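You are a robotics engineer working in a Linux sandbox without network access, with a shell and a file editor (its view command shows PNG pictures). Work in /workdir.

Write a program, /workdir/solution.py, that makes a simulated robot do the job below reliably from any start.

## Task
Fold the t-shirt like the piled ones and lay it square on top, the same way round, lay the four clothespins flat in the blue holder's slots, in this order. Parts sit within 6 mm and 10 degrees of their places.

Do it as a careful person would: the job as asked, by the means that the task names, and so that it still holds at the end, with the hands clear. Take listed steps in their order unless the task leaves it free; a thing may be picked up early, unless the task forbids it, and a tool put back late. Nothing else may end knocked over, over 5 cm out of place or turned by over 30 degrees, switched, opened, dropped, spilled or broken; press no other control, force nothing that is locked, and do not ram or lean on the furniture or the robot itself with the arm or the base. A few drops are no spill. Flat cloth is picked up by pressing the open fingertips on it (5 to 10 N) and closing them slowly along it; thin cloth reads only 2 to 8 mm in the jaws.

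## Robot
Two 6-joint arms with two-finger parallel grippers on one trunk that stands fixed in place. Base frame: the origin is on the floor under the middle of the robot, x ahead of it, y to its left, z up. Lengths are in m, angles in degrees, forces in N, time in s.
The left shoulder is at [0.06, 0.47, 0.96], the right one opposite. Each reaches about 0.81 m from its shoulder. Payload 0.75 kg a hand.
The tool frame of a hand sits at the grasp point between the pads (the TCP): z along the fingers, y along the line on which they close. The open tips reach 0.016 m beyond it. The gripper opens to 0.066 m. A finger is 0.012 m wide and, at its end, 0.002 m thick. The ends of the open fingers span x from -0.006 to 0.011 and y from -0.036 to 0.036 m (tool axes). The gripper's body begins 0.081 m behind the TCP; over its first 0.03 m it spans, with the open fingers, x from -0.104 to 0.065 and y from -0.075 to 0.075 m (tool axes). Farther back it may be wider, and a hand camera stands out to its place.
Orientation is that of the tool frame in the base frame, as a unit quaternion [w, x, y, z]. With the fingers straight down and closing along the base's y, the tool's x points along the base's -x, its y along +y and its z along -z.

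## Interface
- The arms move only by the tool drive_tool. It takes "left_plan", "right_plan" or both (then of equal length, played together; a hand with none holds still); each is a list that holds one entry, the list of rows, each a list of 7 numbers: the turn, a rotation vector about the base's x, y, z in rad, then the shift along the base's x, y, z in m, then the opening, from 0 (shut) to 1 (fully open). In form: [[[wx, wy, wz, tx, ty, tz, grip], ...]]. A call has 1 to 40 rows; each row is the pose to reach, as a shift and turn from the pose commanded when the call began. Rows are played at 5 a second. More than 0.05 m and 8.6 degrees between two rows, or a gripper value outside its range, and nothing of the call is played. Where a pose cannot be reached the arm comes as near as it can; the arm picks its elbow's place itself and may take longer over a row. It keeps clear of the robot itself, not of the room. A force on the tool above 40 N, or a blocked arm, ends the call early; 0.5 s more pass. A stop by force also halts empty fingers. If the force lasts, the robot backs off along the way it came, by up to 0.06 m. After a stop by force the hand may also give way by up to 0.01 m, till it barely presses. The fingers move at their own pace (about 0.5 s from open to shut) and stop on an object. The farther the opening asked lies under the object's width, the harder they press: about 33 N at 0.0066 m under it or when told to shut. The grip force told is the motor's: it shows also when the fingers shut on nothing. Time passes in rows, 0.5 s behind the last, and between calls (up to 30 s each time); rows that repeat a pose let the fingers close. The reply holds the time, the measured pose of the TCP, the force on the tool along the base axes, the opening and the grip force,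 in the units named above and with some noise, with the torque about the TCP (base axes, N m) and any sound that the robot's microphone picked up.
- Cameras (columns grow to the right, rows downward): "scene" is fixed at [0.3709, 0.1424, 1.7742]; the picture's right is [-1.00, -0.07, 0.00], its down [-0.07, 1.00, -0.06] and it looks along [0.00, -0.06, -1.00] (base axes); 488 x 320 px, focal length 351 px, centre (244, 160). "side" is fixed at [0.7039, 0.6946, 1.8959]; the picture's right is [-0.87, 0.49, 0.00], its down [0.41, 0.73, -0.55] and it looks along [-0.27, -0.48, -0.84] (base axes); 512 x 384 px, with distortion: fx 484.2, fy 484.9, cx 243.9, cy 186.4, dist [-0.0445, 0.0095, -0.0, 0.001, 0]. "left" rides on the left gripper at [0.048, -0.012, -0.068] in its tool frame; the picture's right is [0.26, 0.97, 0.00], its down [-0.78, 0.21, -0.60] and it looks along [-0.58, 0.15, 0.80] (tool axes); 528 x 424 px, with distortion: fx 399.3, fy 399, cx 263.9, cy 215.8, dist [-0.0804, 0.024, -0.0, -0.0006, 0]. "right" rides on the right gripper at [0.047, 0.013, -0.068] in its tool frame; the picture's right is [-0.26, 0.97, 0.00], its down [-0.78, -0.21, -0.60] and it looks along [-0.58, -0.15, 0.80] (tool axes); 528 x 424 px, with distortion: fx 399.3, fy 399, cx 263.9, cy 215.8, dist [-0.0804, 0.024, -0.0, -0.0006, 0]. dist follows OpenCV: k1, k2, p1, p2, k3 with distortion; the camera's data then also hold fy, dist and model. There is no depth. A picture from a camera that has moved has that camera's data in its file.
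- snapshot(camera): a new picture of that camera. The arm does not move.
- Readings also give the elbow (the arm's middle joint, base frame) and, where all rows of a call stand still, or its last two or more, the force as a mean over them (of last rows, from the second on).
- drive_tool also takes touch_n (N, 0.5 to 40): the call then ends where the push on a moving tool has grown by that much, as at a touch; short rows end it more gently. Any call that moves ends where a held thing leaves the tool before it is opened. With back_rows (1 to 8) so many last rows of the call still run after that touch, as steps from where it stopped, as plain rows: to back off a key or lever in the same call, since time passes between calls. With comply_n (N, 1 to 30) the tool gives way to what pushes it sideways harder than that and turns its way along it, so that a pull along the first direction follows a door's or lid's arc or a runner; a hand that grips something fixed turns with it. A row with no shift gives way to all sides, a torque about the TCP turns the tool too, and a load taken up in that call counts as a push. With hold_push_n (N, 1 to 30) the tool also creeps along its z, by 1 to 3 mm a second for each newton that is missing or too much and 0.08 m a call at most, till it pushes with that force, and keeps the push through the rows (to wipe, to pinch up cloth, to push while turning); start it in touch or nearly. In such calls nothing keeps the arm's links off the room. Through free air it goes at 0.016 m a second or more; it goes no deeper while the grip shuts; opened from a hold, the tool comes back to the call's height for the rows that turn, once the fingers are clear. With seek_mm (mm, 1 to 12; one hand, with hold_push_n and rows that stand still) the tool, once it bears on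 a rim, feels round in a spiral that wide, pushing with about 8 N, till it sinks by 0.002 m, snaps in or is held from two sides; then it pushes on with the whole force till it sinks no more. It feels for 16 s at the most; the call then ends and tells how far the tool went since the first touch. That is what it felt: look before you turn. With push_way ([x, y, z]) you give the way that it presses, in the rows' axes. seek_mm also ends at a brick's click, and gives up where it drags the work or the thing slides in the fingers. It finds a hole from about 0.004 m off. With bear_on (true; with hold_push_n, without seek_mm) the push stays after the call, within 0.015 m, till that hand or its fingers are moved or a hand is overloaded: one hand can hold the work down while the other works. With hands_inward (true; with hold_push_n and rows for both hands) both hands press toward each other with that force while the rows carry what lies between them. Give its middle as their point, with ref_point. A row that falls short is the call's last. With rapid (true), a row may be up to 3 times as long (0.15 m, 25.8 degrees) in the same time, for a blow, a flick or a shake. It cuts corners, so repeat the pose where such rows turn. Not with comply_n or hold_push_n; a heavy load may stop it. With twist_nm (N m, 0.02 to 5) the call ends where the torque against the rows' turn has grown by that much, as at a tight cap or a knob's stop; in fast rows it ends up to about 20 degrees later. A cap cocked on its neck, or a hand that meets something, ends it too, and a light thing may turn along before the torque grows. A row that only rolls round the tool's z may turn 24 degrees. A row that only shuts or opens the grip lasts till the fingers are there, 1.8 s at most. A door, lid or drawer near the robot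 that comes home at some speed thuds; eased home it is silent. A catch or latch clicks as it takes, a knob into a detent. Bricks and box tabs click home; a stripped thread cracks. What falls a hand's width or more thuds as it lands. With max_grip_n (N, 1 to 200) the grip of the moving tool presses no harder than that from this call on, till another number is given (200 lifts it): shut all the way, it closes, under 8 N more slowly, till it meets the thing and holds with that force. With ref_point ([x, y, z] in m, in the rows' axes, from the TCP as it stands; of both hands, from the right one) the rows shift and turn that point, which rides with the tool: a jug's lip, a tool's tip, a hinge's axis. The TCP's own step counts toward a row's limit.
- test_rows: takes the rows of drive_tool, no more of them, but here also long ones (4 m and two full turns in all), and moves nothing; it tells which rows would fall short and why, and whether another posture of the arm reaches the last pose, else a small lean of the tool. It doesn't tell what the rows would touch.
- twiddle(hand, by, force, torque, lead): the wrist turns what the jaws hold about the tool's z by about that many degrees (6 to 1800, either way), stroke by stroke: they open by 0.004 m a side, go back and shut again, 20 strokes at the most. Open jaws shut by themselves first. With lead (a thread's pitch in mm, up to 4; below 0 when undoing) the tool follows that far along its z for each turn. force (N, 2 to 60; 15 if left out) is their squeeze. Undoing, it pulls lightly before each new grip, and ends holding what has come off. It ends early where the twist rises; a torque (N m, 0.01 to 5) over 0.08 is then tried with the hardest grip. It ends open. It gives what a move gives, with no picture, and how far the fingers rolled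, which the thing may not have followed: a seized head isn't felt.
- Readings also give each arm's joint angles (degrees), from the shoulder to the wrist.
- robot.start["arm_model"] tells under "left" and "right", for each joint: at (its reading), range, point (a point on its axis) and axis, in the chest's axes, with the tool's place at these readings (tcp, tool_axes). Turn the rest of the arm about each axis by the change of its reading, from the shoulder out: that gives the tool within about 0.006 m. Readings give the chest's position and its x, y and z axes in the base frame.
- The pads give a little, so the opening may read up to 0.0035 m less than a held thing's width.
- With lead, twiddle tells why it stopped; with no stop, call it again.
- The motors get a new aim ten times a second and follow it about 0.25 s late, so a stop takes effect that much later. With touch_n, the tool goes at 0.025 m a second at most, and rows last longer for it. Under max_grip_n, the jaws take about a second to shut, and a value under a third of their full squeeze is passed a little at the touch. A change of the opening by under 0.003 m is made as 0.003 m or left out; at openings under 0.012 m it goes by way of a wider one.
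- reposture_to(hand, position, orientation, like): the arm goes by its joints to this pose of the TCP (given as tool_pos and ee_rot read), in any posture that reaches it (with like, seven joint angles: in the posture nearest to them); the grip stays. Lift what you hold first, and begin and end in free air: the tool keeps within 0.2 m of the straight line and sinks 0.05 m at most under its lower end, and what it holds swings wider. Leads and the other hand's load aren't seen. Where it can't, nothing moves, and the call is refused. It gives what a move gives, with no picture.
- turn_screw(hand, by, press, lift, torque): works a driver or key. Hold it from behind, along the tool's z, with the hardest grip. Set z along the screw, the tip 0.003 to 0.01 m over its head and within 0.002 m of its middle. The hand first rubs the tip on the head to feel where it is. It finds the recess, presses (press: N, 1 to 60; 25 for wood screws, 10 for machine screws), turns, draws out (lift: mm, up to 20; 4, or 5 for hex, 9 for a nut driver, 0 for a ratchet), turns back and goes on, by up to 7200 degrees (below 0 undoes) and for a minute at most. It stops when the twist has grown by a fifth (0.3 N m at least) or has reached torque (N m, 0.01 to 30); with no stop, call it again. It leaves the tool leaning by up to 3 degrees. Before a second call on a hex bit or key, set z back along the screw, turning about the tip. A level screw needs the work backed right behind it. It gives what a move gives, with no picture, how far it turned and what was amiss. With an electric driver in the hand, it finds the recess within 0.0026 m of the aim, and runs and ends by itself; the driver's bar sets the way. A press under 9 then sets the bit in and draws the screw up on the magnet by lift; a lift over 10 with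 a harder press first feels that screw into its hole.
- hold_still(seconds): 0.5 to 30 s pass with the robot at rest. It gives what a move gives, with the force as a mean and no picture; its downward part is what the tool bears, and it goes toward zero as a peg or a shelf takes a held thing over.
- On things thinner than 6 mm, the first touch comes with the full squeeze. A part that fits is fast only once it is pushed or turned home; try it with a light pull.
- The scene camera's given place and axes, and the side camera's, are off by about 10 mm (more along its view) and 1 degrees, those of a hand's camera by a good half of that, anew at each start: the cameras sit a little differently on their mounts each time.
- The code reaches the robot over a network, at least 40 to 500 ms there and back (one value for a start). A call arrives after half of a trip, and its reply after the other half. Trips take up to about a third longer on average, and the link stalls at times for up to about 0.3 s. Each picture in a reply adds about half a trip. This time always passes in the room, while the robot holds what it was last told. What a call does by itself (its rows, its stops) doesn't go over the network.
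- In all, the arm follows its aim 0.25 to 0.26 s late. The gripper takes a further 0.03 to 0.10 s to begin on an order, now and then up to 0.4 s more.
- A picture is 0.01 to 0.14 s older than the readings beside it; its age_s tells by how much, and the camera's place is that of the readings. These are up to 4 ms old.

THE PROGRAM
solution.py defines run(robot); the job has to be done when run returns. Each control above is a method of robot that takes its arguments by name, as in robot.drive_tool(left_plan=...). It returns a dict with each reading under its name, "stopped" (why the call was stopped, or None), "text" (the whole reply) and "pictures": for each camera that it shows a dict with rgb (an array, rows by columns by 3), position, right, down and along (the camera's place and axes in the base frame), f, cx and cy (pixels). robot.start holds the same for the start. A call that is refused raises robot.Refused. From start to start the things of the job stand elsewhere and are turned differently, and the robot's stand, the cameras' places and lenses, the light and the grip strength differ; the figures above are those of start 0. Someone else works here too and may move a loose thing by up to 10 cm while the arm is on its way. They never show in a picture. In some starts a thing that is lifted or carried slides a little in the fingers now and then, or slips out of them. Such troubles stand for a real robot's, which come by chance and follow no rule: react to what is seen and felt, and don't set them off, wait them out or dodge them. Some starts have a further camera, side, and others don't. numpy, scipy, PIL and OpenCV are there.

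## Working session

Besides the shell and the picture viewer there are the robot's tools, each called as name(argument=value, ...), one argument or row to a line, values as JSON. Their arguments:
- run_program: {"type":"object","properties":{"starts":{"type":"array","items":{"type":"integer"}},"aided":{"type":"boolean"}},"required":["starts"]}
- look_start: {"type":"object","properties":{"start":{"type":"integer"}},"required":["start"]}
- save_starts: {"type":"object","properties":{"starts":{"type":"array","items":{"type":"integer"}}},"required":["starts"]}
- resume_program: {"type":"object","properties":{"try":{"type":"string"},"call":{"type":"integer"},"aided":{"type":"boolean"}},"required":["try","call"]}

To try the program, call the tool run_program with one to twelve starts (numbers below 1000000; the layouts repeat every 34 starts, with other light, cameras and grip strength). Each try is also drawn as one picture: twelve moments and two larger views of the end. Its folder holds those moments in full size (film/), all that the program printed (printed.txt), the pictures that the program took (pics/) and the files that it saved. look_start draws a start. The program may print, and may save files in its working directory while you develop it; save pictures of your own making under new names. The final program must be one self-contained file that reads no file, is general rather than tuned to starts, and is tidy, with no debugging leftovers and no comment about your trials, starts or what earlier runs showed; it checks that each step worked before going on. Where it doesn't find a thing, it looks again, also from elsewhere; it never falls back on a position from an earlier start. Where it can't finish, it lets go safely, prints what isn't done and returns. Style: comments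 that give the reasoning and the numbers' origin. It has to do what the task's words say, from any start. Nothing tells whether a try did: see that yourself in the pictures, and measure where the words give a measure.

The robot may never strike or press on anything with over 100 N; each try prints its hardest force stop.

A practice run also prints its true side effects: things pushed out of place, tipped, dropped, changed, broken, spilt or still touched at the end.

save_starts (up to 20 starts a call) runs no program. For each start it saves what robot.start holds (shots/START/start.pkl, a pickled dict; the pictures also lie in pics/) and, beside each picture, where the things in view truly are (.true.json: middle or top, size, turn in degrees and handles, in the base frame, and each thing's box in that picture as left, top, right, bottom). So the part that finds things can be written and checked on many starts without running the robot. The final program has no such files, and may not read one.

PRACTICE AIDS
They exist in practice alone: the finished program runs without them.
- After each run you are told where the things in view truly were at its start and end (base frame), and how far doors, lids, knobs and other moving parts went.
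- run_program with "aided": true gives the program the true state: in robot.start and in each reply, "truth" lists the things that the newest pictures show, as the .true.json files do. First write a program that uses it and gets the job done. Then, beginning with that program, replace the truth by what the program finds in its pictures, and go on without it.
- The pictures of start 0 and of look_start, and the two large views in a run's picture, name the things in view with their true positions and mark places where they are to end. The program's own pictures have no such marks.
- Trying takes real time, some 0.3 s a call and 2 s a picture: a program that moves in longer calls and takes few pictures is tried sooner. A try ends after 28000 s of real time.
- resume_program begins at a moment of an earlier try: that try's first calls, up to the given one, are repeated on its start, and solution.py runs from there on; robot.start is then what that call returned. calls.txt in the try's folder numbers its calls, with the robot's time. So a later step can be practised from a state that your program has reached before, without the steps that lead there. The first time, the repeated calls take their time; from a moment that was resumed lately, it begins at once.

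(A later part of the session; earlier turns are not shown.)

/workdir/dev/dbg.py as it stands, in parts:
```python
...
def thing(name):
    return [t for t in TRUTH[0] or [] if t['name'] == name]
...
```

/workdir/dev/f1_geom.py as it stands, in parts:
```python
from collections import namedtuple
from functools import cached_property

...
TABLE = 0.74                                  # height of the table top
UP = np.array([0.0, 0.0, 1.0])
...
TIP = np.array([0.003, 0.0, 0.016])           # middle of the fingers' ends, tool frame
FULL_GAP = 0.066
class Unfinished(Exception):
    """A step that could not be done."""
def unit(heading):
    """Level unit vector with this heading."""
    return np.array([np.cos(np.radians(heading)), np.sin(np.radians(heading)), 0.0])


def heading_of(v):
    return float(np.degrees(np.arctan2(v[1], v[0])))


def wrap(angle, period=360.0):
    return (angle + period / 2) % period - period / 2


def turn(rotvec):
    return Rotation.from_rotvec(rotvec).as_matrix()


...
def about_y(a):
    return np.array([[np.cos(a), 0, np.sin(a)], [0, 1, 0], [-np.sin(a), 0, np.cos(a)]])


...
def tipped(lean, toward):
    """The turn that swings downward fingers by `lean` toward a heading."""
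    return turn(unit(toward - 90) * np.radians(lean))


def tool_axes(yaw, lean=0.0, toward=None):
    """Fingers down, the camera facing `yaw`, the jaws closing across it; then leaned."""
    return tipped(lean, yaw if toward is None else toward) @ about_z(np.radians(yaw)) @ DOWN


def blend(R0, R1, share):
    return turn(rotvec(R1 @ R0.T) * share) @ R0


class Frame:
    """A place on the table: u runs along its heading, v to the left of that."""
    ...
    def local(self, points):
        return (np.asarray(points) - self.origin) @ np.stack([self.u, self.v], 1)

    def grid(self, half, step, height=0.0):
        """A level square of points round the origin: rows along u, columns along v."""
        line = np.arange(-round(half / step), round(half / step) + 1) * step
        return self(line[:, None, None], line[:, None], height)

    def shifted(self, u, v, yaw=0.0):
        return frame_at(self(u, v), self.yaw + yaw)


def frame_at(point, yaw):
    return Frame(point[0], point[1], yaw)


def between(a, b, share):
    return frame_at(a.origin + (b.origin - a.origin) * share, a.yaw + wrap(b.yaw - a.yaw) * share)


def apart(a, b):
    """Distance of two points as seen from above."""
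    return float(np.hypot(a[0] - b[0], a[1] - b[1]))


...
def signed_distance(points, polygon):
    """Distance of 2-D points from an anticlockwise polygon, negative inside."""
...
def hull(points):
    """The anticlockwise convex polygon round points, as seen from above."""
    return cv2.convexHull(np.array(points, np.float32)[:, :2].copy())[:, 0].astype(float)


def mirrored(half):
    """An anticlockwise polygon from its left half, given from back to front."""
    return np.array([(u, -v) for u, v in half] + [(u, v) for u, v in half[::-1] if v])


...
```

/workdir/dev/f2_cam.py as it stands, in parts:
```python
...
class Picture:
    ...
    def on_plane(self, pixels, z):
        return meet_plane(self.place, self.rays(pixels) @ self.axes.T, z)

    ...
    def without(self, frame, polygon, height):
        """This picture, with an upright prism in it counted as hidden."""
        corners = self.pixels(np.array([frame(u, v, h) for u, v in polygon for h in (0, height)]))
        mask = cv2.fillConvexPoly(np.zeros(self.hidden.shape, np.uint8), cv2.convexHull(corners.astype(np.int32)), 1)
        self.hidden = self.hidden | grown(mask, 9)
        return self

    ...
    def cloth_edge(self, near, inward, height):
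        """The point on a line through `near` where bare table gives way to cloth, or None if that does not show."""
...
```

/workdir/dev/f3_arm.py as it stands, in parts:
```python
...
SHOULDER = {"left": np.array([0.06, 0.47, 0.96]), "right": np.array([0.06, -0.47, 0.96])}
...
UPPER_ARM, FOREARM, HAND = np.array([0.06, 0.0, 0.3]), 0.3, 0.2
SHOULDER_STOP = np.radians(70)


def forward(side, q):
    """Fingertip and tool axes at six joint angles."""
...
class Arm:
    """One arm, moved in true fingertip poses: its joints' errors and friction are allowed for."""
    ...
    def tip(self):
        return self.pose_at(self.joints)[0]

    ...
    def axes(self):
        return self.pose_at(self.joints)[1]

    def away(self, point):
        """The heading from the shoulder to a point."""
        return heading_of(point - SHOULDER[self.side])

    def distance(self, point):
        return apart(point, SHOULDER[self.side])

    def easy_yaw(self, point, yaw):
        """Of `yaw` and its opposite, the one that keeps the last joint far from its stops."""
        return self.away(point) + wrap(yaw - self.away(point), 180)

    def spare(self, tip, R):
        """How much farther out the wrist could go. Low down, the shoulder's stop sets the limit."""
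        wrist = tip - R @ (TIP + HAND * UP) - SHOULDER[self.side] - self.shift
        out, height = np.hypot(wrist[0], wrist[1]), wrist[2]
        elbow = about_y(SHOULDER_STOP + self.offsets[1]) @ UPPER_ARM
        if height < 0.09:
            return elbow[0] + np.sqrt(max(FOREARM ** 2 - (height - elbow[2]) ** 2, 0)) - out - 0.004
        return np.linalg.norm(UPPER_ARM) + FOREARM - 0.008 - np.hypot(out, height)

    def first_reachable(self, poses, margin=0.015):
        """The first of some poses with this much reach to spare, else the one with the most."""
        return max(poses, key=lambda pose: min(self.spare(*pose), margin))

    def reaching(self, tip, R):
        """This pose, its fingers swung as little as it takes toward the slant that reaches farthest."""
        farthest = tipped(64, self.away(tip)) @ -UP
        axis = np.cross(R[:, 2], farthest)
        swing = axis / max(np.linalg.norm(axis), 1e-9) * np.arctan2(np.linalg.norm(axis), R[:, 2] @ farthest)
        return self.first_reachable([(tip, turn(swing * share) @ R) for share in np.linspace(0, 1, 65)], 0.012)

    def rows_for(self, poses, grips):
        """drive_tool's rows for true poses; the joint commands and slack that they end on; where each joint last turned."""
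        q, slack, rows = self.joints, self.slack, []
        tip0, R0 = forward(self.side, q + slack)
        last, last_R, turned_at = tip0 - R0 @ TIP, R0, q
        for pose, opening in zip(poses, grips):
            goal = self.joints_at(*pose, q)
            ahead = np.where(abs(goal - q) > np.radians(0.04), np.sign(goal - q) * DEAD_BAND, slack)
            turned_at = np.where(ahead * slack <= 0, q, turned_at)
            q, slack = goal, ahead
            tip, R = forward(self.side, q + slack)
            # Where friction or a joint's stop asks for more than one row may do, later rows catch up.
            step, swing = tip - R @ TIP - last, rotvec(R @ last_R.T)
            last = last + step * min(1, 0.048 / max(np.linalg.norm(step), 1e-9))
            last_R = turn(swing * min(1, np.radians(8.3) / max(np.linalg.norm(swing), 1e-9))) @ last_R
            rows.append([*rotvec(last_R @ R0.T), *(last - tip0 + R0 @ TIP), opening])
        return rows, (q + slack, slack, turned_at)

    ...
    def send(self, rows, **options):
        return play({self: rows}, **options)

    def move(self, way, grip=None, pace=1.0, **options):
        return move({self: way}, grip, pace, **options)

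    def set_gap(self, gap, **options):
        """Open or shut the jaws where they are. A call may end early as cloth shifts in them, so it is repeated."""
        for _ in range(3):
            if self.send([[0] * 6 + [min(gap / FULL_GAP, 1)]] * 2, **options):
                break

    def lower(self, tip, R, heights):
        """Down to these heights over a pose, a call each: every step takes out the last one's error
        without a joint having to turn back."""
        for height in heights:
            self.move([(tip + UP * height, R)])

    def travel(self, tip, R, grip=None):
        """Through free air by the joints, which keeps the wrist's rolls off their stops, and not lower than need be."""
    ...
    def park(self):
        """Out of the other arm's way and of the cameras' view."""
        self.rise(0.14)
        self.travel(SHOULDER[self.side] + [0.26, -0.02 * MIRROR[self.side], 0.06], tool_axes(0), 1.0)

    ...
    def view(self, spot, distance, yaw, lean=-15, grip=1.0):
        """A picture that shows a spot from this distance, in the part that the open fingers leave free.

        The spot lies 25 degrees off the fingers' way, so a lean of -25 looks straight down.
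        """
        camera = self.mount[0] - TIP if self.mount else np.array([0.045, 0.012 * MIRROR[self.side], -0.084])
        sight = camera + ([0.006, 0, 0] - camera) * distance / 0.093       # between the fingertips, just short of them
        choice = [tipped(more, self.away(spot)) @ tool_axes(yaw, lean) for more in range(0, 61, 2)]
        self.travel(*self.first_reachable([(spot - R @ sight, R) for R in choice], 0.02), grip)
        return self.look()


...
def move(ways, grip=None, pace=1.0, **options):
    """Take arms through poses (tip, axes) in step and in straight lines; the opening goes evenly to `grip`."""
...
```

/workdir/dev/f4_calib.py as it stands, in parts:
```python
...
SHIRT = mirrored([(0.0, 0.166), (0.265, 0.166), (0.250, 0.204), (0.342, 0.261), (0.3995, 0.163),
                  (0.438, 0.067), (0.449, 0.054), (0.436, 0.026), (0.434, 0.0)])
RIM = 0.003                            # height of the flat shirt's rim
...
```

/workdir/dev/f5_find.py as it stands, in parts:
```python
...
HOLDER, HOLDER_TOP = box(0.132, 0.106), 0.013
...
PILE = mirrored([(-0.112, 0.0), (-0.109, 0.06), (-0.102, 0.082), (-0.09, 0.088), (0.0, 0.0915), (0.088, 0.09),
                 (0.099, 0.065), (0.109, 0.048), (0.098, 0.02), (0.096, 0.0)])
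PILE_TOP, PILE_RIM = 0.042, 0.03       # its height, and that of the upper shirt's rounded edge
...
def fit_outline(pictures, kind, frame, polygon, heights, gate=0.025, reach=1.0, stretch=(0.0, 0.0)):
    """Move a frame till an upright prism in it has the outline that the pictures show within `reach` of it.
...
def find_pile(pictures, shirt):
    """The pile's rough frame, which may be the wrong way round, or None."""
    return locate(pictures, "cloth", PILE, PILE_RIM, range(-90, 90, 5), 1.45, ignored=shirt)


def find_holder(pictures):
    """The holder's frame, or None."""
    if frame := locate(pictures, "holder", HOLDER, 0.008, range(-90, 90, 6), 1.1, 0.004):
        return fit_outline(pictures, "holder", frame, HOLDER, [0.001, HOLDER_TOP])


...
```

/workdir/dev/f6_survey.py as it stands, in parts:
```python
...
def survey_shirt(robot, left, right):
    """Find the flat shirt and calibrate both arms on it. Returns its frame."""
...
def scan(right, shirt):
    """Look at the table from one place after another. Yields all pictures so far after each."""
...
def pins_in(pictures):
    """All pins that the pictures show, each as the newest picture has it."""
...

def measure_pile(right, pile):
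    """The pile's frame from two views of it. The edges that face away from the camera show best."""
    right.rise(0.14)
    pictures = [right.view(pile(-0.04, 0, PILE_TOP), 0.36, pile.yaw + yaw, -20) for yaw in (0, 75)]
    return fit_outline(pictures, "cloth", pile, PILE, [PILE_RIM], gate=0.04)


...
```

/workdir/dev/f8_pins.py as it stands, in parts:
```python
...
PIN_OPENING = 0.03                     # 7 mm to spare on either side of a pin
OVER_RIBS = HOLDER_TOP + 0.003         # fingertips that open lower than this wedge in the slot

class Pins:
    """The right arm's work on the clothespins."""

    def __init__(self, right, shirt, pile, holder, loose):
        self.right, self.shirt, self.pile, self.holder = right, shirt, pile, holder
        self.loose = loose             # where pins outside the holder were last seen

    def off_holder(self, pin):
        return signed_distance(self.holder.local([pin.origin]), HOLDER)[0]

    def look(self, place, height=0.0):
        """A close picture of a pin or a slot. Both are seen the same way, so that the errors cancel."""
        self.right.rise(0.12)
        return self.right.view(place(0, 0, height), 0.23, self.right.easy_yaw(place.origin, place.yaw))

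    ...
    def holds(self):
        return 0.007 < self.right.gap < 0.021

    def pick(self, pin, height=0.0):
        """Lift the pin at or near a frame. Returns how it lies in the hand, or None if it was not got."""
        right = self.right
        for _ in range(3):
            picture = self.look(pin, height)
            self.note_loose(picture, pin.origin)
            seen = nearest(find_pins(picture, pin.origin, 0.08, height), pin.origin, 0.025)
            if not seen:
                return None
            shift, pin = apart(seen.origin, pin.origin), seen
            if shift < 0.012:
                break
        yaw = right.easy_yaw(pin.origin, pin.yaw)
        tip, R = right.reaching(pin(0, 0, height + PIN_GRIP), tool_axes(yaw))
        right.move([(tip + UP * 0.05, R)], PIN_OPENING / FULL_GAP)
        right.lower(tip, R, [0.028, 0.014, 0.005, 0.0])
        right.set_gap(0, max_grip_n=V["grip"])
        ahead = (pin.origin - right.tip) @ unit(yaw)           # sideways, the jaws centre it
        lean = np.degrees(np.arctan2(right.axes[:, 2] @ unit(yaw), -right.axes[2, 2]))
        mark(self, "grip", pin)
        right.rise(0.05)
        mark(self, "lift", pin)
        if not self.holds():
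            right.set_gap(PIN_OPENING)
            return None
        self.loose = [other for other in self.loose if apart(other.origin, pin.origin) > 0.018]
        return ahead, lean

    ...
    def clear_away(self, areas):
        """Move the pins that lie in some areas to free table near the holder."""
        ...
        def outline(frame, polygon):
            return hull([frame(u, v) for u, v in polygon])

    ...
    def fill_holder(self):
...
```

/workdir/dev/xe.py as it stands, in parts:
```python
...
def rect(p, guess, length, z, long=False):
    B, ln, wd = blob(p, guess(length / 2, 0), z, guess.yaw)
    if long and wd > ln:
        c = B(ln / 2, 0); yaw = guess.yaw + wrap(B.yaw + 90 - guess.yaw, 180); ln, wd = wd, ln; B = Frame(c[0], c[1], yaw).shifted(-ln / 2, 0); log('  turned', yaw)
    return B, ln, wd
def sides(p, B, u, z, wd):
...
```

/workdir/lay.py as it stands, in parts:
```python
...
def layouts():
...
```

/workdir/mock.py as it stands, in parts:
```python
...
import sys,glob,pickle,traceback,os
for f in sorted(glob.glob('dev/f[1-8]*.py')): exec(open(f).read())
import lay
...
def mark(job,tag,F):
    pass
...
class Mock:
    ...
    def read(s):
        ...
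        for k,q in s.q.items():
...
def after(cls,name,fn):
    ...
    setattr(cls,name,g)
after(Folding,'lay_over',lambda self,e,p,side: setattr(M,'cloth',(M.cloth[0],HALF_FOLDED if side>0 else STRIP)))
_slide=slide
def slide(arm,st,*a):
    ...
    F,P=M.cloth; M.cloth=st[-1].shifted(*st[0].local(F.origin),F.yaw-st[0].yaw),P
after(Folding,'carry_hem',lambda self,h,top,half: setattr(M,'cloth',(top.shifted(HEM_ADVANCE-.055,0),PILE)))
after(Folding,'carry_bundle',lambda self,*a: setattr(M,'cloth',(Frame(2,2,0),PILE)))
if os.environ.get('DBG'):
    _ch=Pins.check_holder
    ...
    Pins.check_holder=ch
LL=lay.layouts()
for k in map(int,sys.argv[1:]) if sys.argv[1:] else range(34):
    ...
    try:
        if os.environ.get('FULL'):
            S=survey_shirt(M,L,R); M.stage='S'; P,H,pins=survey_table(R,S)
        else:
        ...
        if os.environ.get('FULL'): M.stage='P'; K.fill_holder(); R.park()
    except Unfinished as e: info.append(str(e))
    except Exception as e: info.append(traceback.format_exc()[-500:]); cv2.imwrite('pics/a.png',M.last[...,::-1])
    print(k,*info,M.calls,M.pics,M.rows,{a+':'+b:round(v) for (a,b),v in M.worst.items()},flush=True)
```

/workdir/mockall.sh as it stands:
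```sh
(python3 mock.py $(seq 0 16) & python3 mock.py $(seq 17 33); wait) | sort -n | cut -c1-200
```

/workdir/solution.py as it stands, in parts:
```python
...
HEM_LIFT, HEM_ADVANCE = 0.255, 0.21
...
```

```bash
cd /workdir; cp -r dev old/dev025
python3 - <<'E'
s=open('dev/f3_arm.py').read()
s=s.replace('''SHOULDER_STOP = np.radians(70)
''','''SHOULDER_STOP = np.radians(70)
# By test_rows, the gripper's body (0.09 behind the fingertips) meets the trunk if its middle comes nearer than this x.
TRUNK = 0.24
''')
a=s.index('    def spare(self'); b=s.index('    def first_reachable')
s=s[:a]+'''    def spare(self, tip, R):
        """How far a pose is from the arm's limits: the full stretch, low down the shoulder's stop, and the trunk."""
        wrist = tip - R @ (TIP + HAND * UP) - SHOULDER[self.side] - self.shift
        out, height = np.hypot(wrist[0], wrist[1]), wrist[2]
        if height < 0.09:
            elbow = about_y(SHOULDER_STOP + self.offsets[1]) @ UPPER_ARM
            stretch = elbow[0] + np.sqrt(max(FOREARM ** 2 - (height - elbow[2]) ** 2, 0)) - out - 0.004
        else:
            stretch = np.linalg.norm(UPPER_ARM) + FOREARM - 0.008 - np.hypot(out, height)
        return min(stretch, tip[0] - 0.09 * R[0, 2] - TRUNK)

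'''+s[b:]
a=s.index('    def reaching(self'); b=s.index('    def rows_for')
s=s[:a]+'''    def reaching(self, tip, R):
        """This pose, its fingers swung as little as it takes toward the slant that reaches farthest out, or in."""
        farthest = tipped(64, self.away(tip) if tip[0] > TRUNK + 0.06 or self.distance(tip) > 0.58 else 180) @ -UP
        axis = np.cross(R[:, 2], farthest)
        swing = axis / max(np.linalg.norm(axis), 1e-9) * np.arctan2(np.linalg.norm(axis), R[:, 2] @ farthest)
        return self.first_reachable([(tip, turn(swing * share) @ R) for share in np.linspace(0, 1, 65)], 0.012)

'''+s[b:]
s=s.replace('''    def first_reachable(self, poses, margin=0.015):
        """The first of some poses with this much reach to spare, else the one with the most."""
        return max(poses, key=lambda pose: min(self.spare(*pose), margin))
''','''    def first_reachable(self, poses, margin=0.015):
        """The first of some poses with this much to spare, else the one with the most."""
        return max(poses, key=lambda pose: min(self.spare(*pose), margin))
''')
s=s.replace("for more in range(0, 61, 2)]","for more in sorted(range(-30, 61, 2), key=abs)]")
open('dev/f3_arm.py','w').write(s)

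s=open('dev/f6_survey.py').read()
a=s.index('def measure_pile')
s=s[:a]+'''class Scene:
    """Where the things were last seen: the flat shirt, the pile, the holder and the pins outside it."""

    def __init__(self, right, shirt):
        self.right, self.shirt, self.pile = right, shirt, None
        for pictures in scan(right, shirt):
            self.pile = self.pile or find_pile(pictures, shirt)
            self.holder, self.loose = find_holder(pictures), pins_in(pictures)
            if self.pile and self.holder and len(self.loose) >= 4:
                break
        if not self.pile or not self.holder:
            raise Unfinished("the pile or the holder was not found")
        self.measure_pile()

    def measure_pile(self, heights=(PILE_RIM,)):
        """Fit the pile's frame to two views of it. The edges that face away from the camera show best."""
        self.right.rise(0.16)
        pictures = [self.right.view(self.pile(-0.04, 0, PILE_TOP), 0.36, self.pile.yaw + yaw, -20) for yaw in (0, 75)]
        self.pile = fit_outline(pictures, "cloth", self.pile, PILE, heights, gate=0.04)
        return self.pile
'''
open('dev/f6_survey.py','w').write(s)

s=open('dev/f8_pins.py').read()
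s=s.replace('''    def __init__(self, right, shirt, pile, holder, loose):
        self.right, self.shirt, self.pile, self.holder = right, shirt, pile, holder
        self.loose = loose             # where pins outside the holder were last seen
''','''    def __init__(self, right, scene):
        self.right, self.scene = right, scene
        self.missed = []               # where a pick has failed
''')
for k in ('shirt','pile','holder','loose'): s=s.replace('self.'+k,'self.scene.'+k)
s=s.replace('''        right.lower(tip, R, [0.028, 0.014, 0.005, 0.0])
        right.set_gap(0, max_grip_n=V["grip"])
''','''        right.lower(tip, R, [0.028, 0.014, 0.005, 0.0])
        if right.tip[2] < tip[2] + 0.005:                      # else a finger stands on something
            right.set_gap(0, max_grip_n=PIN_FORCE)
''')
s=s.replace('''        if not self.holds():
            right.set_gap(PIN_OPENING)
            return None
''','''        if not self.holds():
            right.set_gap(PIN_OPENING)
            self.missed.append(pin)
            return None
''')
s=s.replace('''self.pick(min(self.scene.loose, key=self.off_holder))''','''self.pick(min(self.scene.loose, key=self.trouble))''')
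s=s.replace('''    def look(self, place''','''    def trouble(self, pin):
        """Pins near the holder go first, and pins that could not be picked last."""
        return self.off_holder(pin) + sum(apart(pin.origin, other.origin) < 0.018 for other in self.missed)

    def look(self, place''')
s=s.replace('''OVER_RIBS =''','''PIN_FORCE = 15                         # half the full squeeze: ample for a few grams, and a pin's jaws stay shut
OVER_RIBS =''')
open('dev/f8_pins.py','w').write(s)
E
cat > dev/f9_run.py <<'E'
# ---------------------------------------------------------------- the job

def stand_clear(arms):
    """Set down what the hands hold, open them and park them."""
    for arm in arms:
        if arm.gap < 0.022 and arm.tip[2] > TABLE + 0.11:
            arm.move([arm.reaching(np.r_[arm.tip[:2], TABLE + 0.09], arm.axes)], touch_n=15)
    for arm in arms:
        arm.set_gap(max(arm.gap, 0.035))
    for arm in arms:
        arm.park()


def run(robot):
    reading = dict(robot.start)
    left, right = arms = Arm(robot, "left", reading), Arm(robot, "right", reading)
    try:
        scene = Scene(right, survey_shirt(robot, left, right))
        folding, pins = Folding(left, right, scene), Pins(right, scene)
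        pins.clear_away(folding.work_areas())
    except (Unfinished, robot.Refused) as reason:
        print(f"Neither the shirt nor the clothespins are done: {reason}")
        return stand_clear(arms)
    for step, what in ((folding.fold_and_lay, "The shirt is not folded onto the pile"),
                       (folding.return_pile, "The pile is not back in its place"),
                       (pins.fill_holder, "The clothespins are not done")):
        try:
            step()
        except (Unfinished, robot.Refused) as reason:
            print(f"{what}: {reason}")
        stand_clear(arms)
E
cat > dev/f7_cloth.py <<'E'
# ---------------------------------------------------------------- handling cloth

# A kind of pinch: how wide the jaws come down, how far they tilt so that the outer finger is on the
# table when the inner one is on the cloth, how thick that is, and how far the hand moves in as they
# shut, so that the inner finger does not drag the top layer out.
Pinch = namedtuple("Pinch", "gap tilt thickness sweep")
EDGE_PINCH = Pinch(0.028, 6, 0.003, 0.001)
HEM_PINCH = Pinch(0.032, 8, 0.008, 0.005)
BUNDLE_PINCH = Pinch(0.054, 19, 0.022, 0.018)
OUTSIDE = 0.008                        # the outer finger comes down this far off the cloth
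TRIES = 4

# Where to pinch: a point on an edge, the heading into the cloth, the hand's yaw, the kind, and its lean along the edge.
Grip = namedtuple("Grip", "edge inward yaw kind lean", defaults=[0])


def pressing(force):
    return {"hold_push_n": force, "push_way": [0, 0, -1]}


def holds_cloth(arm):
    return 0.001 < arm.gap < 0.016


def pinch_pose(arm, grip):
    """The jaws across an edge. For reach they lean along it, which keeps both fingertips down."""
    spot = grip.edge + unit(grip.inward) * (grip.kind.gap / 2 - OUTSIDE)
    along, R = arm.easy_yaw(spot, grip.yaw), tool_axes(grip.yaw, grip.kind.tilt, grip.inward)
    leans = sorted(range(-40, 41), key=lambda lean: abs(lean - grip.lean))
    return arm.first_reachable([(spot, tipped(lean, along) @ R) for lean in leans])


def hover(arm, grip):
    """Come to a place from which the camera sees the edge just ahead of the fingertips."""
    spot, R = pinch_pose(arm, grip)
    arm.rise(0.07)
    arm.travel(spot - R[:, 2] * 0.1 + UP * 0.02, R, grip.kind.gap / FULL_GAP)
    arm.move([(spot - R[:, 2] * 0.07, R)])


def pinch(arm, grip):
    """From the hover, pinch up the cloth's edge where the camera sees it. True if it is held."""
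    kind = grip.kind
    seen = arm.look().cloth_edge(grip.edge, grip.inward, max(kind.thickness / 2, RIM))
    spot, R = pinch_pose(arm, grip if seen is None else grip._replace(edge=seen))
    arm.lower(spot, R, [kind.thickness + 0.03, kind.thickness + 0.012, kind.thickness / 3 + 0.006])
    shutting = [[0, 0, 0, *unit(grip.inward) * kind.sweep * share, arm.grip * (1 - share)]
                for share in (0, 0, 0, 0.2, 0.4, 0.6, 0.8, 1, 1)]
    if not arm.send(shutting, max_grip_n=200, **pressing(6)) or arm.gap > 0.01:
        arm.set_gap(0)
    return holds_cloth(arm)


def take_hold(grips):
    """Pinch with each arm at its grip. True if all of them hold."""
    for arm, grip in grips.items():
        hover(arm, grip)
    for arm, grip in grips.items():
        for _ in range(TRIES):
            if pinch(arm, grip):
                break
            arm.set_gap(grip.kind.gap)
            hover(arm, grip)
        else:
            return False
    return True


def carry(arms, stations, pace=0.7):
    """Take held cloth through stations, each a list of the arms' poses. False if it slipped out."""
    for _ in range(4):
        move(dict(zip(arms, zip(*stations))), pace=pace)
        if not all(map(holds_cloth, arms)):
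            return False
        if all(np.linalg.norm(arm.tip - tip) < 0.006 for arm, (tip, _) in zip(arms, stations[-1])):
            break
        # The call ended early, or the arms sag: go on from the nearest station.
        at = np.argmin([np.linalg.norm(poses[0][0] - arms[0].tip) for poses in stations])
        stations = stations[min(at + 1, len(stations) - 1):]
    return True


def flipped(frame, held, u, height, flip):
    """Where a point (u, v) of a cloth's end comes to when that end is at (u, height) and flipped forward by an angle."""
    return frame(u + held[0] * np.cos(np.radians(flip)), held[1], height - held[0] * np.sin(np.radians(flip)))


def let_go(ways, gap):
    """Open the jaws with the lower finger staying put, then draw each hand out along its way and up."""
    move({arm: [(arm.tip + UP * abs(arm.axes[2, 1]) * (gap - arm.gap) / 2, arm.axes)] for arm in ways}, gap / FULL_GAP)
    for arm in ways:
        if arm.gap < gap - 0.005:
            arm.set_gap(gap)
    move({arm: [arm.reaching(arm.tip + way * out + UP * up, arm.axes) for out, up in ((1, 0.009), (1.5, 0.07))]
          for arm, way in ways.items()}, pace=0.5)


def slide(arm, stations, thickness, push=4):
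    """Press the open fingertips on the cloth at the first frame and take it through the others.

    The fingers grip the cloth better than the table does, so a light push is enough.
    """
    lean = next((lean for lean in range(41)
                 if all(arm.spare(at.origin, tool_axes(at.yaw, lean)) > 0.02 for at in stations)), 40)
    first, R = stations[0], tool_axes(stations[0].yaw, lean)
    arm.rise(0.1)
    arm.travel(first(0, 0, 0.1), R, 1.0)
    arm.lower(first.origin, R, [thickness + 0.03, thickness])
    arm.send([[0] * 6 + [1]] * 6, **pressing(push))
    offset, way = arm.tip - first.origin, []
    for a, b in zip(stations, stations[1:]):
        steps = int(max(apart(a.origin, b.origin) / 0.024, abs(b.yaw - a.yaw) / 6)) + 1
        way += [(a.origin + (b.origin - a.origin) * share + offset, tool_axes(a.yaw + (b.yaw - a.yaw) * share, lean))
                for share in np.linspace(0, 1, steps + 1)[1:]]
    arm.move(way, **pressing(push))
    arm.rise(0.1)


# ---------------------------------------------------------------- folding the shirt

CREASE = 0.093                         # the side creases lie half the pile's width from the middle line
HALF_WIDTH, NAPE = 0.166, np.array([0.434, 0.0])
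CUFF, CUFF_YAW = np.array([0.296, 0.2325]), 32     # the middle of the left cuff's edge, and that edge's heading
HALF_FOLDED = np.array([*SHIRT[SHIRT[:, 1] < CREASE], (0.424, CREASE), (0.0, CREASE)])
STRIP = mirrored([(0.0, 0.092), (0.424, 0.096), (0.438, 0.067), (0.449, 0.054), (0.436, 0.026), (0.434, 0.0)])
SKEW = 15
GRIP_U = 0.07                          # the finished shirt is held this far ahead of its middle, at the shoulders


class Folding:
    """The shirt lies face down with its collar far; the piled ones lie face up with their collars far.

    So its sides and then its hem are folded onto its back, the bundle is turned round on the table, and
    two hands flip it end over end onto the pile. Only the left arm reaches the flat shirt and only the
    right one the pile's far end, so both are slid to where the next step can reach them.
    """

    def __init__(self, left, right, scene):
        self.left, self.right, self.scene = left, right, scene
        self.hands, self.sides = [left, right], {left: 1, right: -1}
        self.home = scene.pile
        # The table ends 0.04 m before the hem, and the trunk keeps the hands beyond x = 0.26.
        self.near = max(0.31, min(scene.shirt(0, v)[0] for v in (-HALF_WIDTH, HALF_WIDTH)))
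        self.strip_place = Frame(self.near, max(0.155, max(self.home(u, v)[1] for u, v in PILE) + CREASE + 0.02), 0)
        # Turned a little to the left, the bundle leaves the left wrist room to roll through the flip.
        self.flip_place = self.strip_place.shifted(0.12, 0, 180 + 12)

    def fold_and_lay(self):
        self.fold_side(self.scene.shirt, 1)
        shirt = self.bring_in_right_cuff(self.scene.shirt)
        self.fold_side(shirt, -1)
        bundle = self.turn_round(self.fold_hem(*self.bring_in_strip(shirt)))
        self.bring_in_pile()
        self.lay_on_pile(bundle)

    def view(self, spot, distance, yaw, lean=-15):
        self.left.rise(0.1)
        return self.left.view(spot, distance, yaw, lean).without(self.scene.pile, PILE, PILE_TOP)

    def measure(self, frame, polygon, height, spots, **how):
        """Fit an outline near a frame to views of some spots in it."""
        pictures = [self.view(frame(*spot), 0.38, wrap(frame.yaw, 180) - 10) for spot in spots]
        middle = (polygon.min(0) + polygon.max(0)) / 2
        fitted = fit_outline(pictures, "cloth", frame.shifted(*middle), polygon - middle, [height], gate=0.08, **how)
        return fitted, pictures

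    def fold_side(self, shirt, side):
        """Fold a sleeve (side 1: the left one, -1: the right) onto the back; the shirt's side follows it."""
        left, cuff, guess = self.left, CUFF * [1, side], shirt
        if V["corner"]:
            cu, cdu, cdv = V["corner"]
            if not take_hold({left: Grip(shirt(cu, side * HALF_WIDTH), shirt.yaw - side * 90, shirt.yaw, EDGE_PINCH)}):
                raise Unfinished("a corner of the hem could not be pinched")
            self.lay_over(shirt(cu + cdu, side * (2 * CREASE - HALF_WIDTH + cdv), 0.02), shirt.yaw + side * 90, side, 0.25)
            mark(self, "corner", shirt)
            guess = shirt.shifted(-0.02, -side * 0.005)
        picture = self.view(guess(*cuff), 0.22, shirt.yaw + side * CUFF_YAW, 0)
        seen = fit_outline([picture], "cloth", guess.shifted(*cuff), SHIRT - cuff, [RIM], gate=0.045, reach=0.085)
        if not take_hold({left: Grip(seen.origin, seen.yaw + side * (CUFF_YAW - 90), seen.yaw + side * CUFF_YAW, EDGE_PINCH)}):
            raise Unfinished("a cuff could not be pinched")
        # The cuff's mirror image in the crease, but 0.04 m nearer the collar: that pulls the hem's corner over too.
        end = shirt(cuff[0] + V["du"], side * (2 * CREASE - CUFF[1] + V["dv"]), 0.022 - 0.004 * side)
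        self.lay_over(end, shirt.yaw + side * (90 - CUFF_YAW), side, V["arc"])
        mark(self, "cuff", shirt)
        self.tuck_side(shirt, side)

    def lay_over(self, end, pointing, side, arc):
        """Take the held edge over in a low arc and let it go, the fingers pointing along the cloth that trails
        from them. A high arc would drag the lower layer."""
        left = self.left
        start, R, R_end = left.tip, left.axes, tool_axes(pointing - side * 90, 45, pointing)
        way = [(start + (end - start) * (1 - np.cos(a)) / 2 + UP * apart(start, end) * arc * np.sin(a),
                blend(R, R_end, a / np.pi)) for a in np.linspace(0, np.pi, 13)[1:]]
        carry([left], [[left.reaching(*pose)] for pose in way], 1.0)
        let_go({left: unit(pointing) * -0.025}, 0.015)

    def tuck_side(self, shirt, side):
        """Fold in the hem's corner if it has stayed outside the crease."""
        for _ in range(TRIES):
            picture = self.view(shirt(0.07, side * 0.09), 0.36, shirt.yaw)
            rim = shirt.local(picture.on_plane(picture.rim("cloth"), TABLE + 0.006)) * [1, side]
            rim = rim[(abs(rim[:, 0] - 0.05) < 0.1) & (rim[:, 1] > CREASE + 0.022) & (rim[:, 1] < 0.22)]
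            if len(rim) < 20:
                return
            u, v = rim[rim[:, 1].argmax()]
            if take_hold({self.left: Grip(shirt(u + 0.008, side * (v - 0.004)), shirt.yaw - side * 90, shirt.yaw, EDGE_PINCH)}):
                # The flap lies taut when the corner is at its mirror image in the crease.
                self.lay_over(shirt(0.012, side * (2 * CREASE - HALF_WIDTH + 0.01), 0.02), shirt.yaw + side * 90, side, 0.25)

    def bring_in_right_cuff(self, shirt):
        """Slide the half-folded shirt left till its right cuff is in reach and clear of the pile."""
        def awkward(frame):
            cuff = frame(CUFF[0], -CUFF[1])
            return self.left.distance(cuff) > 0.665 or signed_distance(self.home.local([cuff]), PILE)[0] < 0.07

        shift = next((shift for shift in np.arange(0, 0.16, 0.01) if not awkward(shirt.shifted(0, shift))), 0.16)
        if shift > 0.015:
            slide(self.left, [shirt.shifted(0.22, 0.06 + v, -90) for v in (0, shift)], 0.012)
            shirt = shirt.shifted(0, shift)
        fitted, _ = self.measure(shirt, HALF_FOLDED, RIM, [(0.07, -0.07), (0.28, -0.1)])
        return fitted.shifted(*-(HALF_FOLDED.min(0) + HALF_FOLDED.max(0)) / 2)

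    def strip_ends(self, strip):
        """Frames at the hem and at the nape of the folded strip, which may be bent."""
        whole, pictures = self.measure(strip, STRIP, 0.007, [(0.05, 0), (0.3, 0)])
        strip = whole.shifted(-STRIP[:, 0].max() / 2, 0)
        return [fit_outline(pictures, "cloth", strip.shifted(*end), STRIP - end, [0.007], gate=0.04, reach=0.17,
                            stretch=(0, stretch)) for end, stretch in ((np.zeros(2), 0.15), (NAPE, 0.05))]

    def bring_in_strip(self, strip):
        """Walk the strip to where both hands reach its hem. Returns the frames of its ends.

        Pressed at its middle it would kink. Pressed 0.12 m from an end, it swings about a point
        0.07 m from the other end, with a third of the bending. So its ends are swung in turn.
        """
        place = self.strip_place
        for _ in range(2 * TRIES):
            steps = np.ceil(abs(place.local(strip(0.22, 0))[1]) / V["walk"])
            goal = between(strip, place, 1 / max(steps, 1))
            pivot = strip(0.37, 0)
            swung = frame_at(pivot, strip.yaw + wrap(heading_of(pivot - goal(0.1, 0)) - strip.yaw)).shifted(-0.37, 0)
            slide(self.left, [at.shifted(0.12, 0, -90) for at in (strip, swung)], 0.012, 6)
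            slide(self.left, [at.shifted(0.31, 0, -45) for at in (swung, goal)], 0.014, 6)
            hem, nape = self.strip_ends(goal)
            strip = frame_at(hem.origin, heading_of(nape.origin - hem.origin))
            if self.right.distance(strip(0.2, -0.07)) < 0.76 and apart(hem.origin, place.origin) < 0.04:
                break
        return hem, nape

    def fold_hem(self, hem, nape):
        """Fold the hem up to the collar. Returns about where the bundle then lies."""
        half = -hem.outline[0, 1] - V["inset"]
        if not take_hold({arm: Grip(hem(0, side * half), hem.yaw, hem.yaw - side * 90, HEM_PINCH, 35)
                          for arm, side in self.sides.items()}):
            raise Unfinished("the hem could not be pinched with both hands")
        strip = top = frame_at(nape.origin, heading_of(nape.origin - hem.origin)).shifted(-NAPE[0], 0)
        held = {arm: strip.local(arm.tip) + [0, side * V["pull"]] for arm, side in self.sides.items()}
        # Lifting the hem draws the collar in by as much, which brings it within the right arm's reach.
        while top.origin[0] > max(0.29, self.near - 0.07) and self.right.distance(top(0.21, -half)) > 0.72:
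            top = top.shifted(-0.005, 0)
        self.carry_hem(held, strip, top)
        let_go({arm: top.u * V["sweep"] for arm in self.hands}, 0.025)
        self.right.park()
        return top.shifted(0.155, 0)

    def carry_hem(self, held, strip, top):
        def poses(frame, *where):
            return [arm.reaching(flipped(frame, held[arm], *where), tool_axes(frame.yaw - side * 90, 35))
                    for arm, side in self.sides.items()]

        shares, lift = np.linspace(0, 1, 13)[1:], V["lift"]
        rise = [poses(between(strip, top, share), 0, 0.012 + (lift - 0.012) * share, 90 * share) for share in shares]
        ramp = [poses(top, V["advance"] * share, 0.03 + (lift - 0.03) * (1 - share ** V["power"]), 90 + 90 * share)
                for share in shares]
        ok = carry(self.hands, rise)
        mark(self, "top", top)
        if not ok or not carry(self.hands, ramp):
            raise Unfinished("the hem slipped out of the fingers")
        mark(self, "down", top)

    def measure_bundle(self, bundle):
        spots = [(-0.04 * np.sign(np.cos(np.radians(bundle.yaw))), 0)]
        return self.measure(bundle, PILE, 0.012, spots, stretch=(0.1, 0.1))[0]

    def turn_round(self, bundle):
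        """Turn the bundle on the table till its open end faces the robot. Returns its frame."""
        goal = self.flip_place
        for _ in range(TRIES):
            bundle = self.measure_bundle(bundle)
            swing = wrap(goal.yaw - bundle.yaw - 90) + 90
            if abs(swing) < 12 and apart(bundle.origin, goal.origin) < 0.025:
                break
            start = frame_at(bundle.origin, -45 - swing / 2)
            swing *= 1.05                                      # the cloth slips by about this much under the fingers
            way = [start, frame_at(goal.origin, start.yaw + swing)]
            if abs(swing) > 45:        # its corners swing wide: keep them from the table's edge and from the pins
                way[1:1] = [frame_at(goal.origin + [0.02, 0.06, 0], start.yaw + swing * share) for share in (0.05, 0.95)]
            slide(self.left, way, 0.02, 8)
            bundle = goal
        self.left.park()
        return bundle

    def laying_place(self):
        """The place nearest the pile's own where both hands reach its far end, clear of the holder and the bundle."""
        home = self.home
        places = home.grid(0.26, 0.01).reshape(-1, 3)
        cost = np.linalg.norm(places - home.origin, axis=1)
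        for arm, side in self.sides.items():
            grips = places + home(GRIP_U, side * 0.07) - home.origin
            cost += 10 * np.maximum(np.linalg.norm((grips - SHOULDER[arm.side])[:, :2], axis=1) - V["reach"], 0)
        for frame, polygon in ((self.scene.holder, HOLDER), (self.flip_place, PILE)):
            cost += 10 * np.maximum(0.02 - signed_distance(places[:, :2], touching(home, frame, polygon)), 0)
        return frame_at(places[cost.argmin()], home.yaw)

    def bring_in_pile(self):
        """Slide the pile to the laying place by a press on its top, as near its middle as the arm reaches."""
        right, goal = self.right, self.laying_place()
        for _ in range(TRIES):
            pile = self.scene.measure_pile()
            if apart(goal.origin, pile.origin) < 0.02:
                return
            yaw = right.away((pile.origin + goal.origin) / 2)
            beyond = max(right.distance(goal.origin), right.distance(pile.origin), 0.71) - 0.71
            slide(right, [frame_at(at.origin, yaw).shifted(-beyond, 0) for at in (pile, goal)], PILE_TOP, V["pile_push"])
            self.scene.pile = frame_at(goal.origin, pile.yaw)

    def lay_on_pile(self, bundle):
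        """Take the bundle by its shoulders, hang it, and lay it face up on the pile."""
        self.right.park()
        bundle = self.measure_bundle(bundle)
        (fold, _), (collar, half) = bundle.outline.min(0), bundle.outline.max(0)
        ahead = collar - V["back"]
        shoulders = bundle.shifted(ahead, 0, 180)
        if not take_hold({arm: Grip(shoulders(0, side * half), shoulders.yaw - side * (90 - SKEW),
                                    shoulders.yaw + 180 + side * SKEW, Pinch(*V["kind"])) for arm, side in self.sides.items()}):
            raise Unfinished("the folded shirt could not be pinched with both hands")
        held = {arm: shoulders.local(arm.tip) + [0, side * V["spread"]] for arm, side in self.sides.items()}
        self.carry_bundle(held, shoulders, ahead - fold, ahead + V["extra"])

    def carry_bundle(self, held, shoulders, drop, end):
        def poses(frame, u, height, flip, lean):
            """Each hand rolls to follow the flip."""
            return [arm.reaching(flipped(frame, held[arm], u, height, flip),
                                 tool_axes(frame.yaw + 180 + side * max(flip, SKEW), lean, frame.yaw - side * 65))
                    for arm, side in self.sides.items()]

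        shares, pile = np.linspace(0, 1, 13)[1:], self.scene.pile
        run, low = drop + V["short"], PILE_TOP + V["low"]
        hung, touch = shoulders.shifted(0.06, 0), pile.shifted(end - run, 0)
        lift = [poses(shoulders, 0.06 * share, 0.025 + 0.235 * share, 90 * share, 22 + 16 * share) for share in shares]
        lift += [poses(between(hung, touch, share), 0, 0.26, 90, 38) for share in shares[2::3]]
        ramp = [poses(touch, run * share, low + (PILE_TOP + drop - low) * (1 - share ** V["lay"]),
                      90 + 90 * share ** 1.5, 38 + 7 * share) for share in [0, *shares]]
        ok = carry(self.hands, lift)
        mark(self, "hung", pile)
        if not ok or not all(carry(self.hands, part) for part in (ramp[:1], ramp[1:7], ramp[7:])):
            raise Unfinished("the shirt slipped out of the fingers")
        mark(self, "laid", pile)
        let_go({arm: pile.v * side * V["out"] for arm, side in self.sides.items()}, 0.035)
        for arm in self.hands:
            arm.rise(0.16)

    def pushes(self, pile):
        """The ways to push the pile toward its place: (distance then left, arm, fingertips' way, axes).

        The open fingertips straddle the line through its middle, which keeps it from turning. They meet
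        the lower shirt at half its height, and lean so that the hand stays clear of the upper ones.
        """
        rim = np.concatenate([np.linspace(a, b, int(apart(a, b) / 0.003) + 1, endpoint=False)
                              for a, b in zip(PILE, np.roll(PILE, -1, 0))])
        rim, barred = pile(rim[:, :1], rim[:, 1:], 0.011), touching(pile, self.scene.holder, HOLDER)
        for k in range(0, len(rim), 3):
            other = next(point for point in np.roll(rim, -k, 0) if apart(point, rim[k]) > FULL_GAP)
            middle, facing = (rim[k] + other) / 2, heading_of(other - rim[k]) + 90
            way = unit(heading_of(pile.origin - middle))
            lengths = np.arange((self.home.origin - pile.origin) @ way, 0.01, -0.005)
            lengths = lengths[signed_distance(pile.origin[:2] + lengths[:, None] * way[:2], barred) > 0.005]
            if abs(wrap(heading_of(way) - facing)) > 25:       # the fingertips would slip along its edge
                continue
            for arm, lean, tilt in product(self.hands, (30, 18, 44), (0, -10, 10)):
                R = tipped(tilt, facing + 90) @ tool_axes(facing, lean)
                if arm.spare(middle - way * 0.03, R) > 0.005 and abs(wrap(facing - arm.away(middle))) < 150:
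                    length = next((length for length in lengths if arm.spare(middle + way * length, R) > 0.005), 0)
                    yield apart(pile.origin + way * length, self.home.origin), arm, (middle, way, length), R

    def return_pile(self):
        """Push the pile back to its place from the side: a press on its top would drag the laid shirt off."""
        for _ in range(2 * TRIES):
            pile = self.scene.measure_pile((0.012, 0.055))
            off = apart(pile.origin, self.home.origin)
            mark(self, "pile", pile)
            best = min(self.pushes(pile), key=lambda push: round(push[0] / 0.005), default=None)
            if off < 0.015 or not best or best[0] > off - 0.005:
                break
            _, arm, (middle, way, length), R = best
            if arm is self.left:
                self.right.park()
            start = middle - way * 0.03
            arm.travel(*arm.reaching(np.r_[start[:2], TABLE + 0.16] - way * 0.04, R), 1.0)
            arm.move([(start - R[:, 2] * 0.05, R)])
            arm.lower(start, R, [0.012, 0.0])
            for goal in np.linspace(middle, middle + way * length, int(length / 0.05) + 2)[1:]:
                arm.move([(goal, R)], pace=0.35)
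            arm.move([(goal - way * 0.03, R), (goal - way * 0.03 - R[:, 2] * 0.07, R)])
            self.scene.pile = frame_at(pile.origin + way * length, pile.yaw)
            if arm is self.left:
                arm.park()
        if off > 0.04:
            raise Unfinished("no hand reaches to push it farther")

    def work_areas(self):
        """Convex polygons that the cloth and the pile will sweep."""
        strip = [self.strip_place(u, v) for u in (-0.06, 0.46) for v in (-0.125, 0.2)]
        bundle = [self.flip_place(u, v) for u in (-0.12, 0.12) for v in (-0.11, 0.11)]
        way = [frame(u, v) for frame in (self.laying_place(), self.home) for u in (-0.135, 0.11) for v in (-0.1, 0.1)]
        return [hull(strip), hull(bundle), hull(way)]


def touching(pile, frame, polygon):
    """The polygon of places for the pile's middle at which it would touch another thing."""
    return hull([frame(*a) - pile(*b) + pile.origin for a in polygon for b in PILE])
E
sed -i 's/^from functools import cached_property$/from functools import cached_property\nfrom itertools import product/' dev/f1_geom.py
cat > dev/vars.py <<'E'
V = dict(corner=(0.02, 0.0, 0.02), du=0.02, dv=0.02, arc=0.25, walk=0.12, pull=0.002, sweep=0.022, power=1.4, inset=0.022, lift=0.262, advance=0.218,
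         reach=0.74, pile_push=14, back=0.05, kind=(0.054, 19, 0.022, 0.018), spread=0.008, extra=0.012, short=0.03, low=0.03, lay=1.4, out=0.03)
E
python3 - <<'E'
s=open('mock.py').read()
s=s.replace("f[1-8]*.py","f[1-9]*.py")
a=s.index("after(Folding,'lay_over'"); b=s.index("_slide=slide")
s=s[:a]+"after(Folding,'tuck_side',lambda self,sh,side: setattr(M,'cloth',(M.cloth[0],HALF_FOLDED if side>0 else STRIP)))\n"+s[b:]
s=s.replace("lambda self,h,top,half: setattr(M,'cloth',(top.shifted(HEM_ADVANCE-.055,0),PILE))","lambda self,h,st,top: setattr(M,'cloth',(top.shifted(.155,0),PILE))")
a=s.index("if os.environ.get('DBG')"); b=s.index("LL=lay.layouts()")
s=s[:a]+'''def staged(cls,name,tag):
    f=getattr(cls,name)
    def g(self,*a):
        M.stage=tag if isinstance(tag,str) else tag(*a); return f(self,*a)
    setattr(cls,name,g)
for n,t in dict(fold_side=lambda s,side:'L' if side>0 else 'R',bring_in_right_cuff='D',bring_in_strip='W',fold_hem='H',turn_round='T',bring_in_pile='M',lay_on_pile='Y',return_pile='B').items(): staged(Folding,n,t)
_mp=Scene.measure_pile
def mp(self,*a):
    if M.stage=='B': M.pile=self.pile; M.trace.append(round(apart(self.pile.origin,M.home.origin)*1000))
    return _mp(self,*a)
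Scene.measure_pile=mp
'''+s[b:]
a=s.index("    try:\n        if os.environ.get('FULL')"); b=s.index("    except Unfinished as e: info")
s=s[:a]+'''    M.trace=[]; M.home=l['P']
    try:
        if os.environ.get('FULL'):
            S=survey_shirt(M,L,R); M.stage='S'; sc=Scene(R,S)
        else:
            L.mount,R.mount=M.mount['left'],M.mount['right']; sc=Scene.__new__(Scene); vars(sc).update(right=R,shirt=l['S'],pile=l['P'],holder=M.holder,loose=list(M.pins)); R.park(); L.park()
        F,K=Folding(L,R,sc),Pins(R,sc); before=list(M.pins); P=sc.pile
        M.stage='K'; K.clear_away(F.work_areas()); R.park(); info+=['parked',sum(p not in before for p in M.pins),'in',[round(c*1000) for p in M.pins if (c:=min(signed_distance(np.array([p(u,0)[:2] for u in(-.045,0,.045)]),a).min() for a in F.work_areas()))<0],'y',round(F.strip_place.origin[1],2)]
        if os.environ.get('KONLY'): raise Unfinished
        if os.environ.get('BONLY'): sc.pile=F.laying_place(); M.cloth=(Frame(2,2,0),PILE)
        else: F.fold_and_lay(); stand_clear([L,R])
        F.return_pile()
        if os.environ.get('FULL'): M.stage='P'; K.fill_holder(); R.park()
'''+s[b:]
s=s.replace("print(k,*info,","print(k,*info,M.trace,")
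open('mock.py','w').write(s)
s=open('dev/f9_run.py').read()
s=s.replace("        pins.clear_away(folding.work_areas())\n","        pins.clear_away(folding.work_areas())\n        right.park()\n")
open('dev/f9_run.py','w').write(s)
E
time bash mockall.sh
```

```text
0 parked 2 in [] y 0.17 [71, 0] 278 47 1607 {}
1 parked 2 in [] y 0.16 [158, 1] 286 47 1671 {'T:lJ6': 112}
2 parked 3 in [] y 0.16 [122, 16] 306 49 1756 {'T:lJ6': 112, 'B:lstep': 23}
3 parked 1 in [] y 0.16 no hand reaches to push it farther [112, 66, 44] 275 47 1714 {}
4 parked 3 in [] y 0.16 [149, 5] 303 49 1759 {'T:lJ6': 112}
5 parked 2 in [] y 0.16 [106, 1] 284 47 1662 {'K:rnear': -249}
6 parked 1 in [] y 0.16 [139, 12] 252 43 1567 {}
7 parked 1 in [-1] y 0.16 no hand reaches to push it farther [205, 51] 267 45 1618 {}
8 parked 1 in [] y 0.16 no hand reaches to push it farther [175, 57] 267 45 1613 {}
9 parked 2 in [] y 0.16 [54, 2] 279 47 1643 {'K:rnear': -250, 'L:lnear': -233, 'D:lnear': -233, 'R:lnear': -232, 'W:lnear': -234, 'M:rJ6': 114, 'Y:rJ6': 111, 'B:rJ6': 114}
10 parked 1 in [] y 0.16 [72, 10] 265 45 1640 {}
11 incomplete
12 parked 1 in [] y 0.16 [130, 27] 266 45 1627 {}
13 parked 2 in [] y 0.16 [78, 0] 280 47 1651 {'K:rnear': -254}
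14 parked 2 in [] y 0.16 no hand reaches to push it farther [156, 40] 284 47 1678 {'T:lJ6': 112}
15 parked 2 in [-3] y 0.16 [136, 4] 284 47 1660 {}
16 parked 2 in [] y 0.16 [86, 21] 279 47 1669 {'B:lstep': 22}
17 parked 0 in [] y 0.16 [117, 11] 247 43 1579 {}
18 parked 3 in [] y 0.16 [92, 3] 298 49 1711 {'L:lnear': -251, 'D:lnear': -251, 'R:lnear': -250, 'W:lnear': -252}
19 parked 1 in [] y 0.16 no hand reaches to push it farther [126, 77, 53] 292 49 1808 {'W:lJ6': 111, 'T:lJ6': 112}
20 parked 2 in [] y 0.16 [144, 26] 270 45 1606 {}
21 parked 3 in [] y 0.16 [128, 33, 23] 308 51 1769 {}
22 parked 3 in [] y 0.16 no hand reaches to push it farther [153, 69, 49] 398 63 2208 {'W:lJ2': 70}
23 parked 2 in [0] y 0.16 no hand reaches to push it farther [161, 74] 284 47 1669 {'T:lJ6': 112}
24 parked 2 in [] y 0.16 [63, 10] 279 47 1643 {'M:rJ6': 112, 'B:rJ6': 112}
25 parked 2 in [] y 0.16 [184, 15] 285 47 1687 {}
26 parked 3 in [] y 0.16 [22, 2] 296 49 1719 {}
27 parked 3 in [] y 0.16 [41, 1] 296 49 1689 {}
28 parked 1 in [-2, -12] y 0.16 [163, 31] 267 45 1611 {'T:lJ6': 112, 'Y:hands': -28}
29 incomplete
30 parked 1 in [] y 0.16 [94, 1] 261 45 1584 {'B:lstep': 33}
31 parked 4 in [] y 0.16 [156, 52, 26] 331 53 1867 {}
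32 parked 2 in [-3] y 0.16 [200, 28] 285 47 1699 {'T:lJ6': 112}
33 parked 1 in [] y 0.16 [108, 6] 255 43 1569 {'L:lnear': -219, 'D:lnear': -219, 'R:lnear': -218, 'W:lnear': -218}
real	2m14.199s
user	3m57.711s
sys	0m13.574s
```

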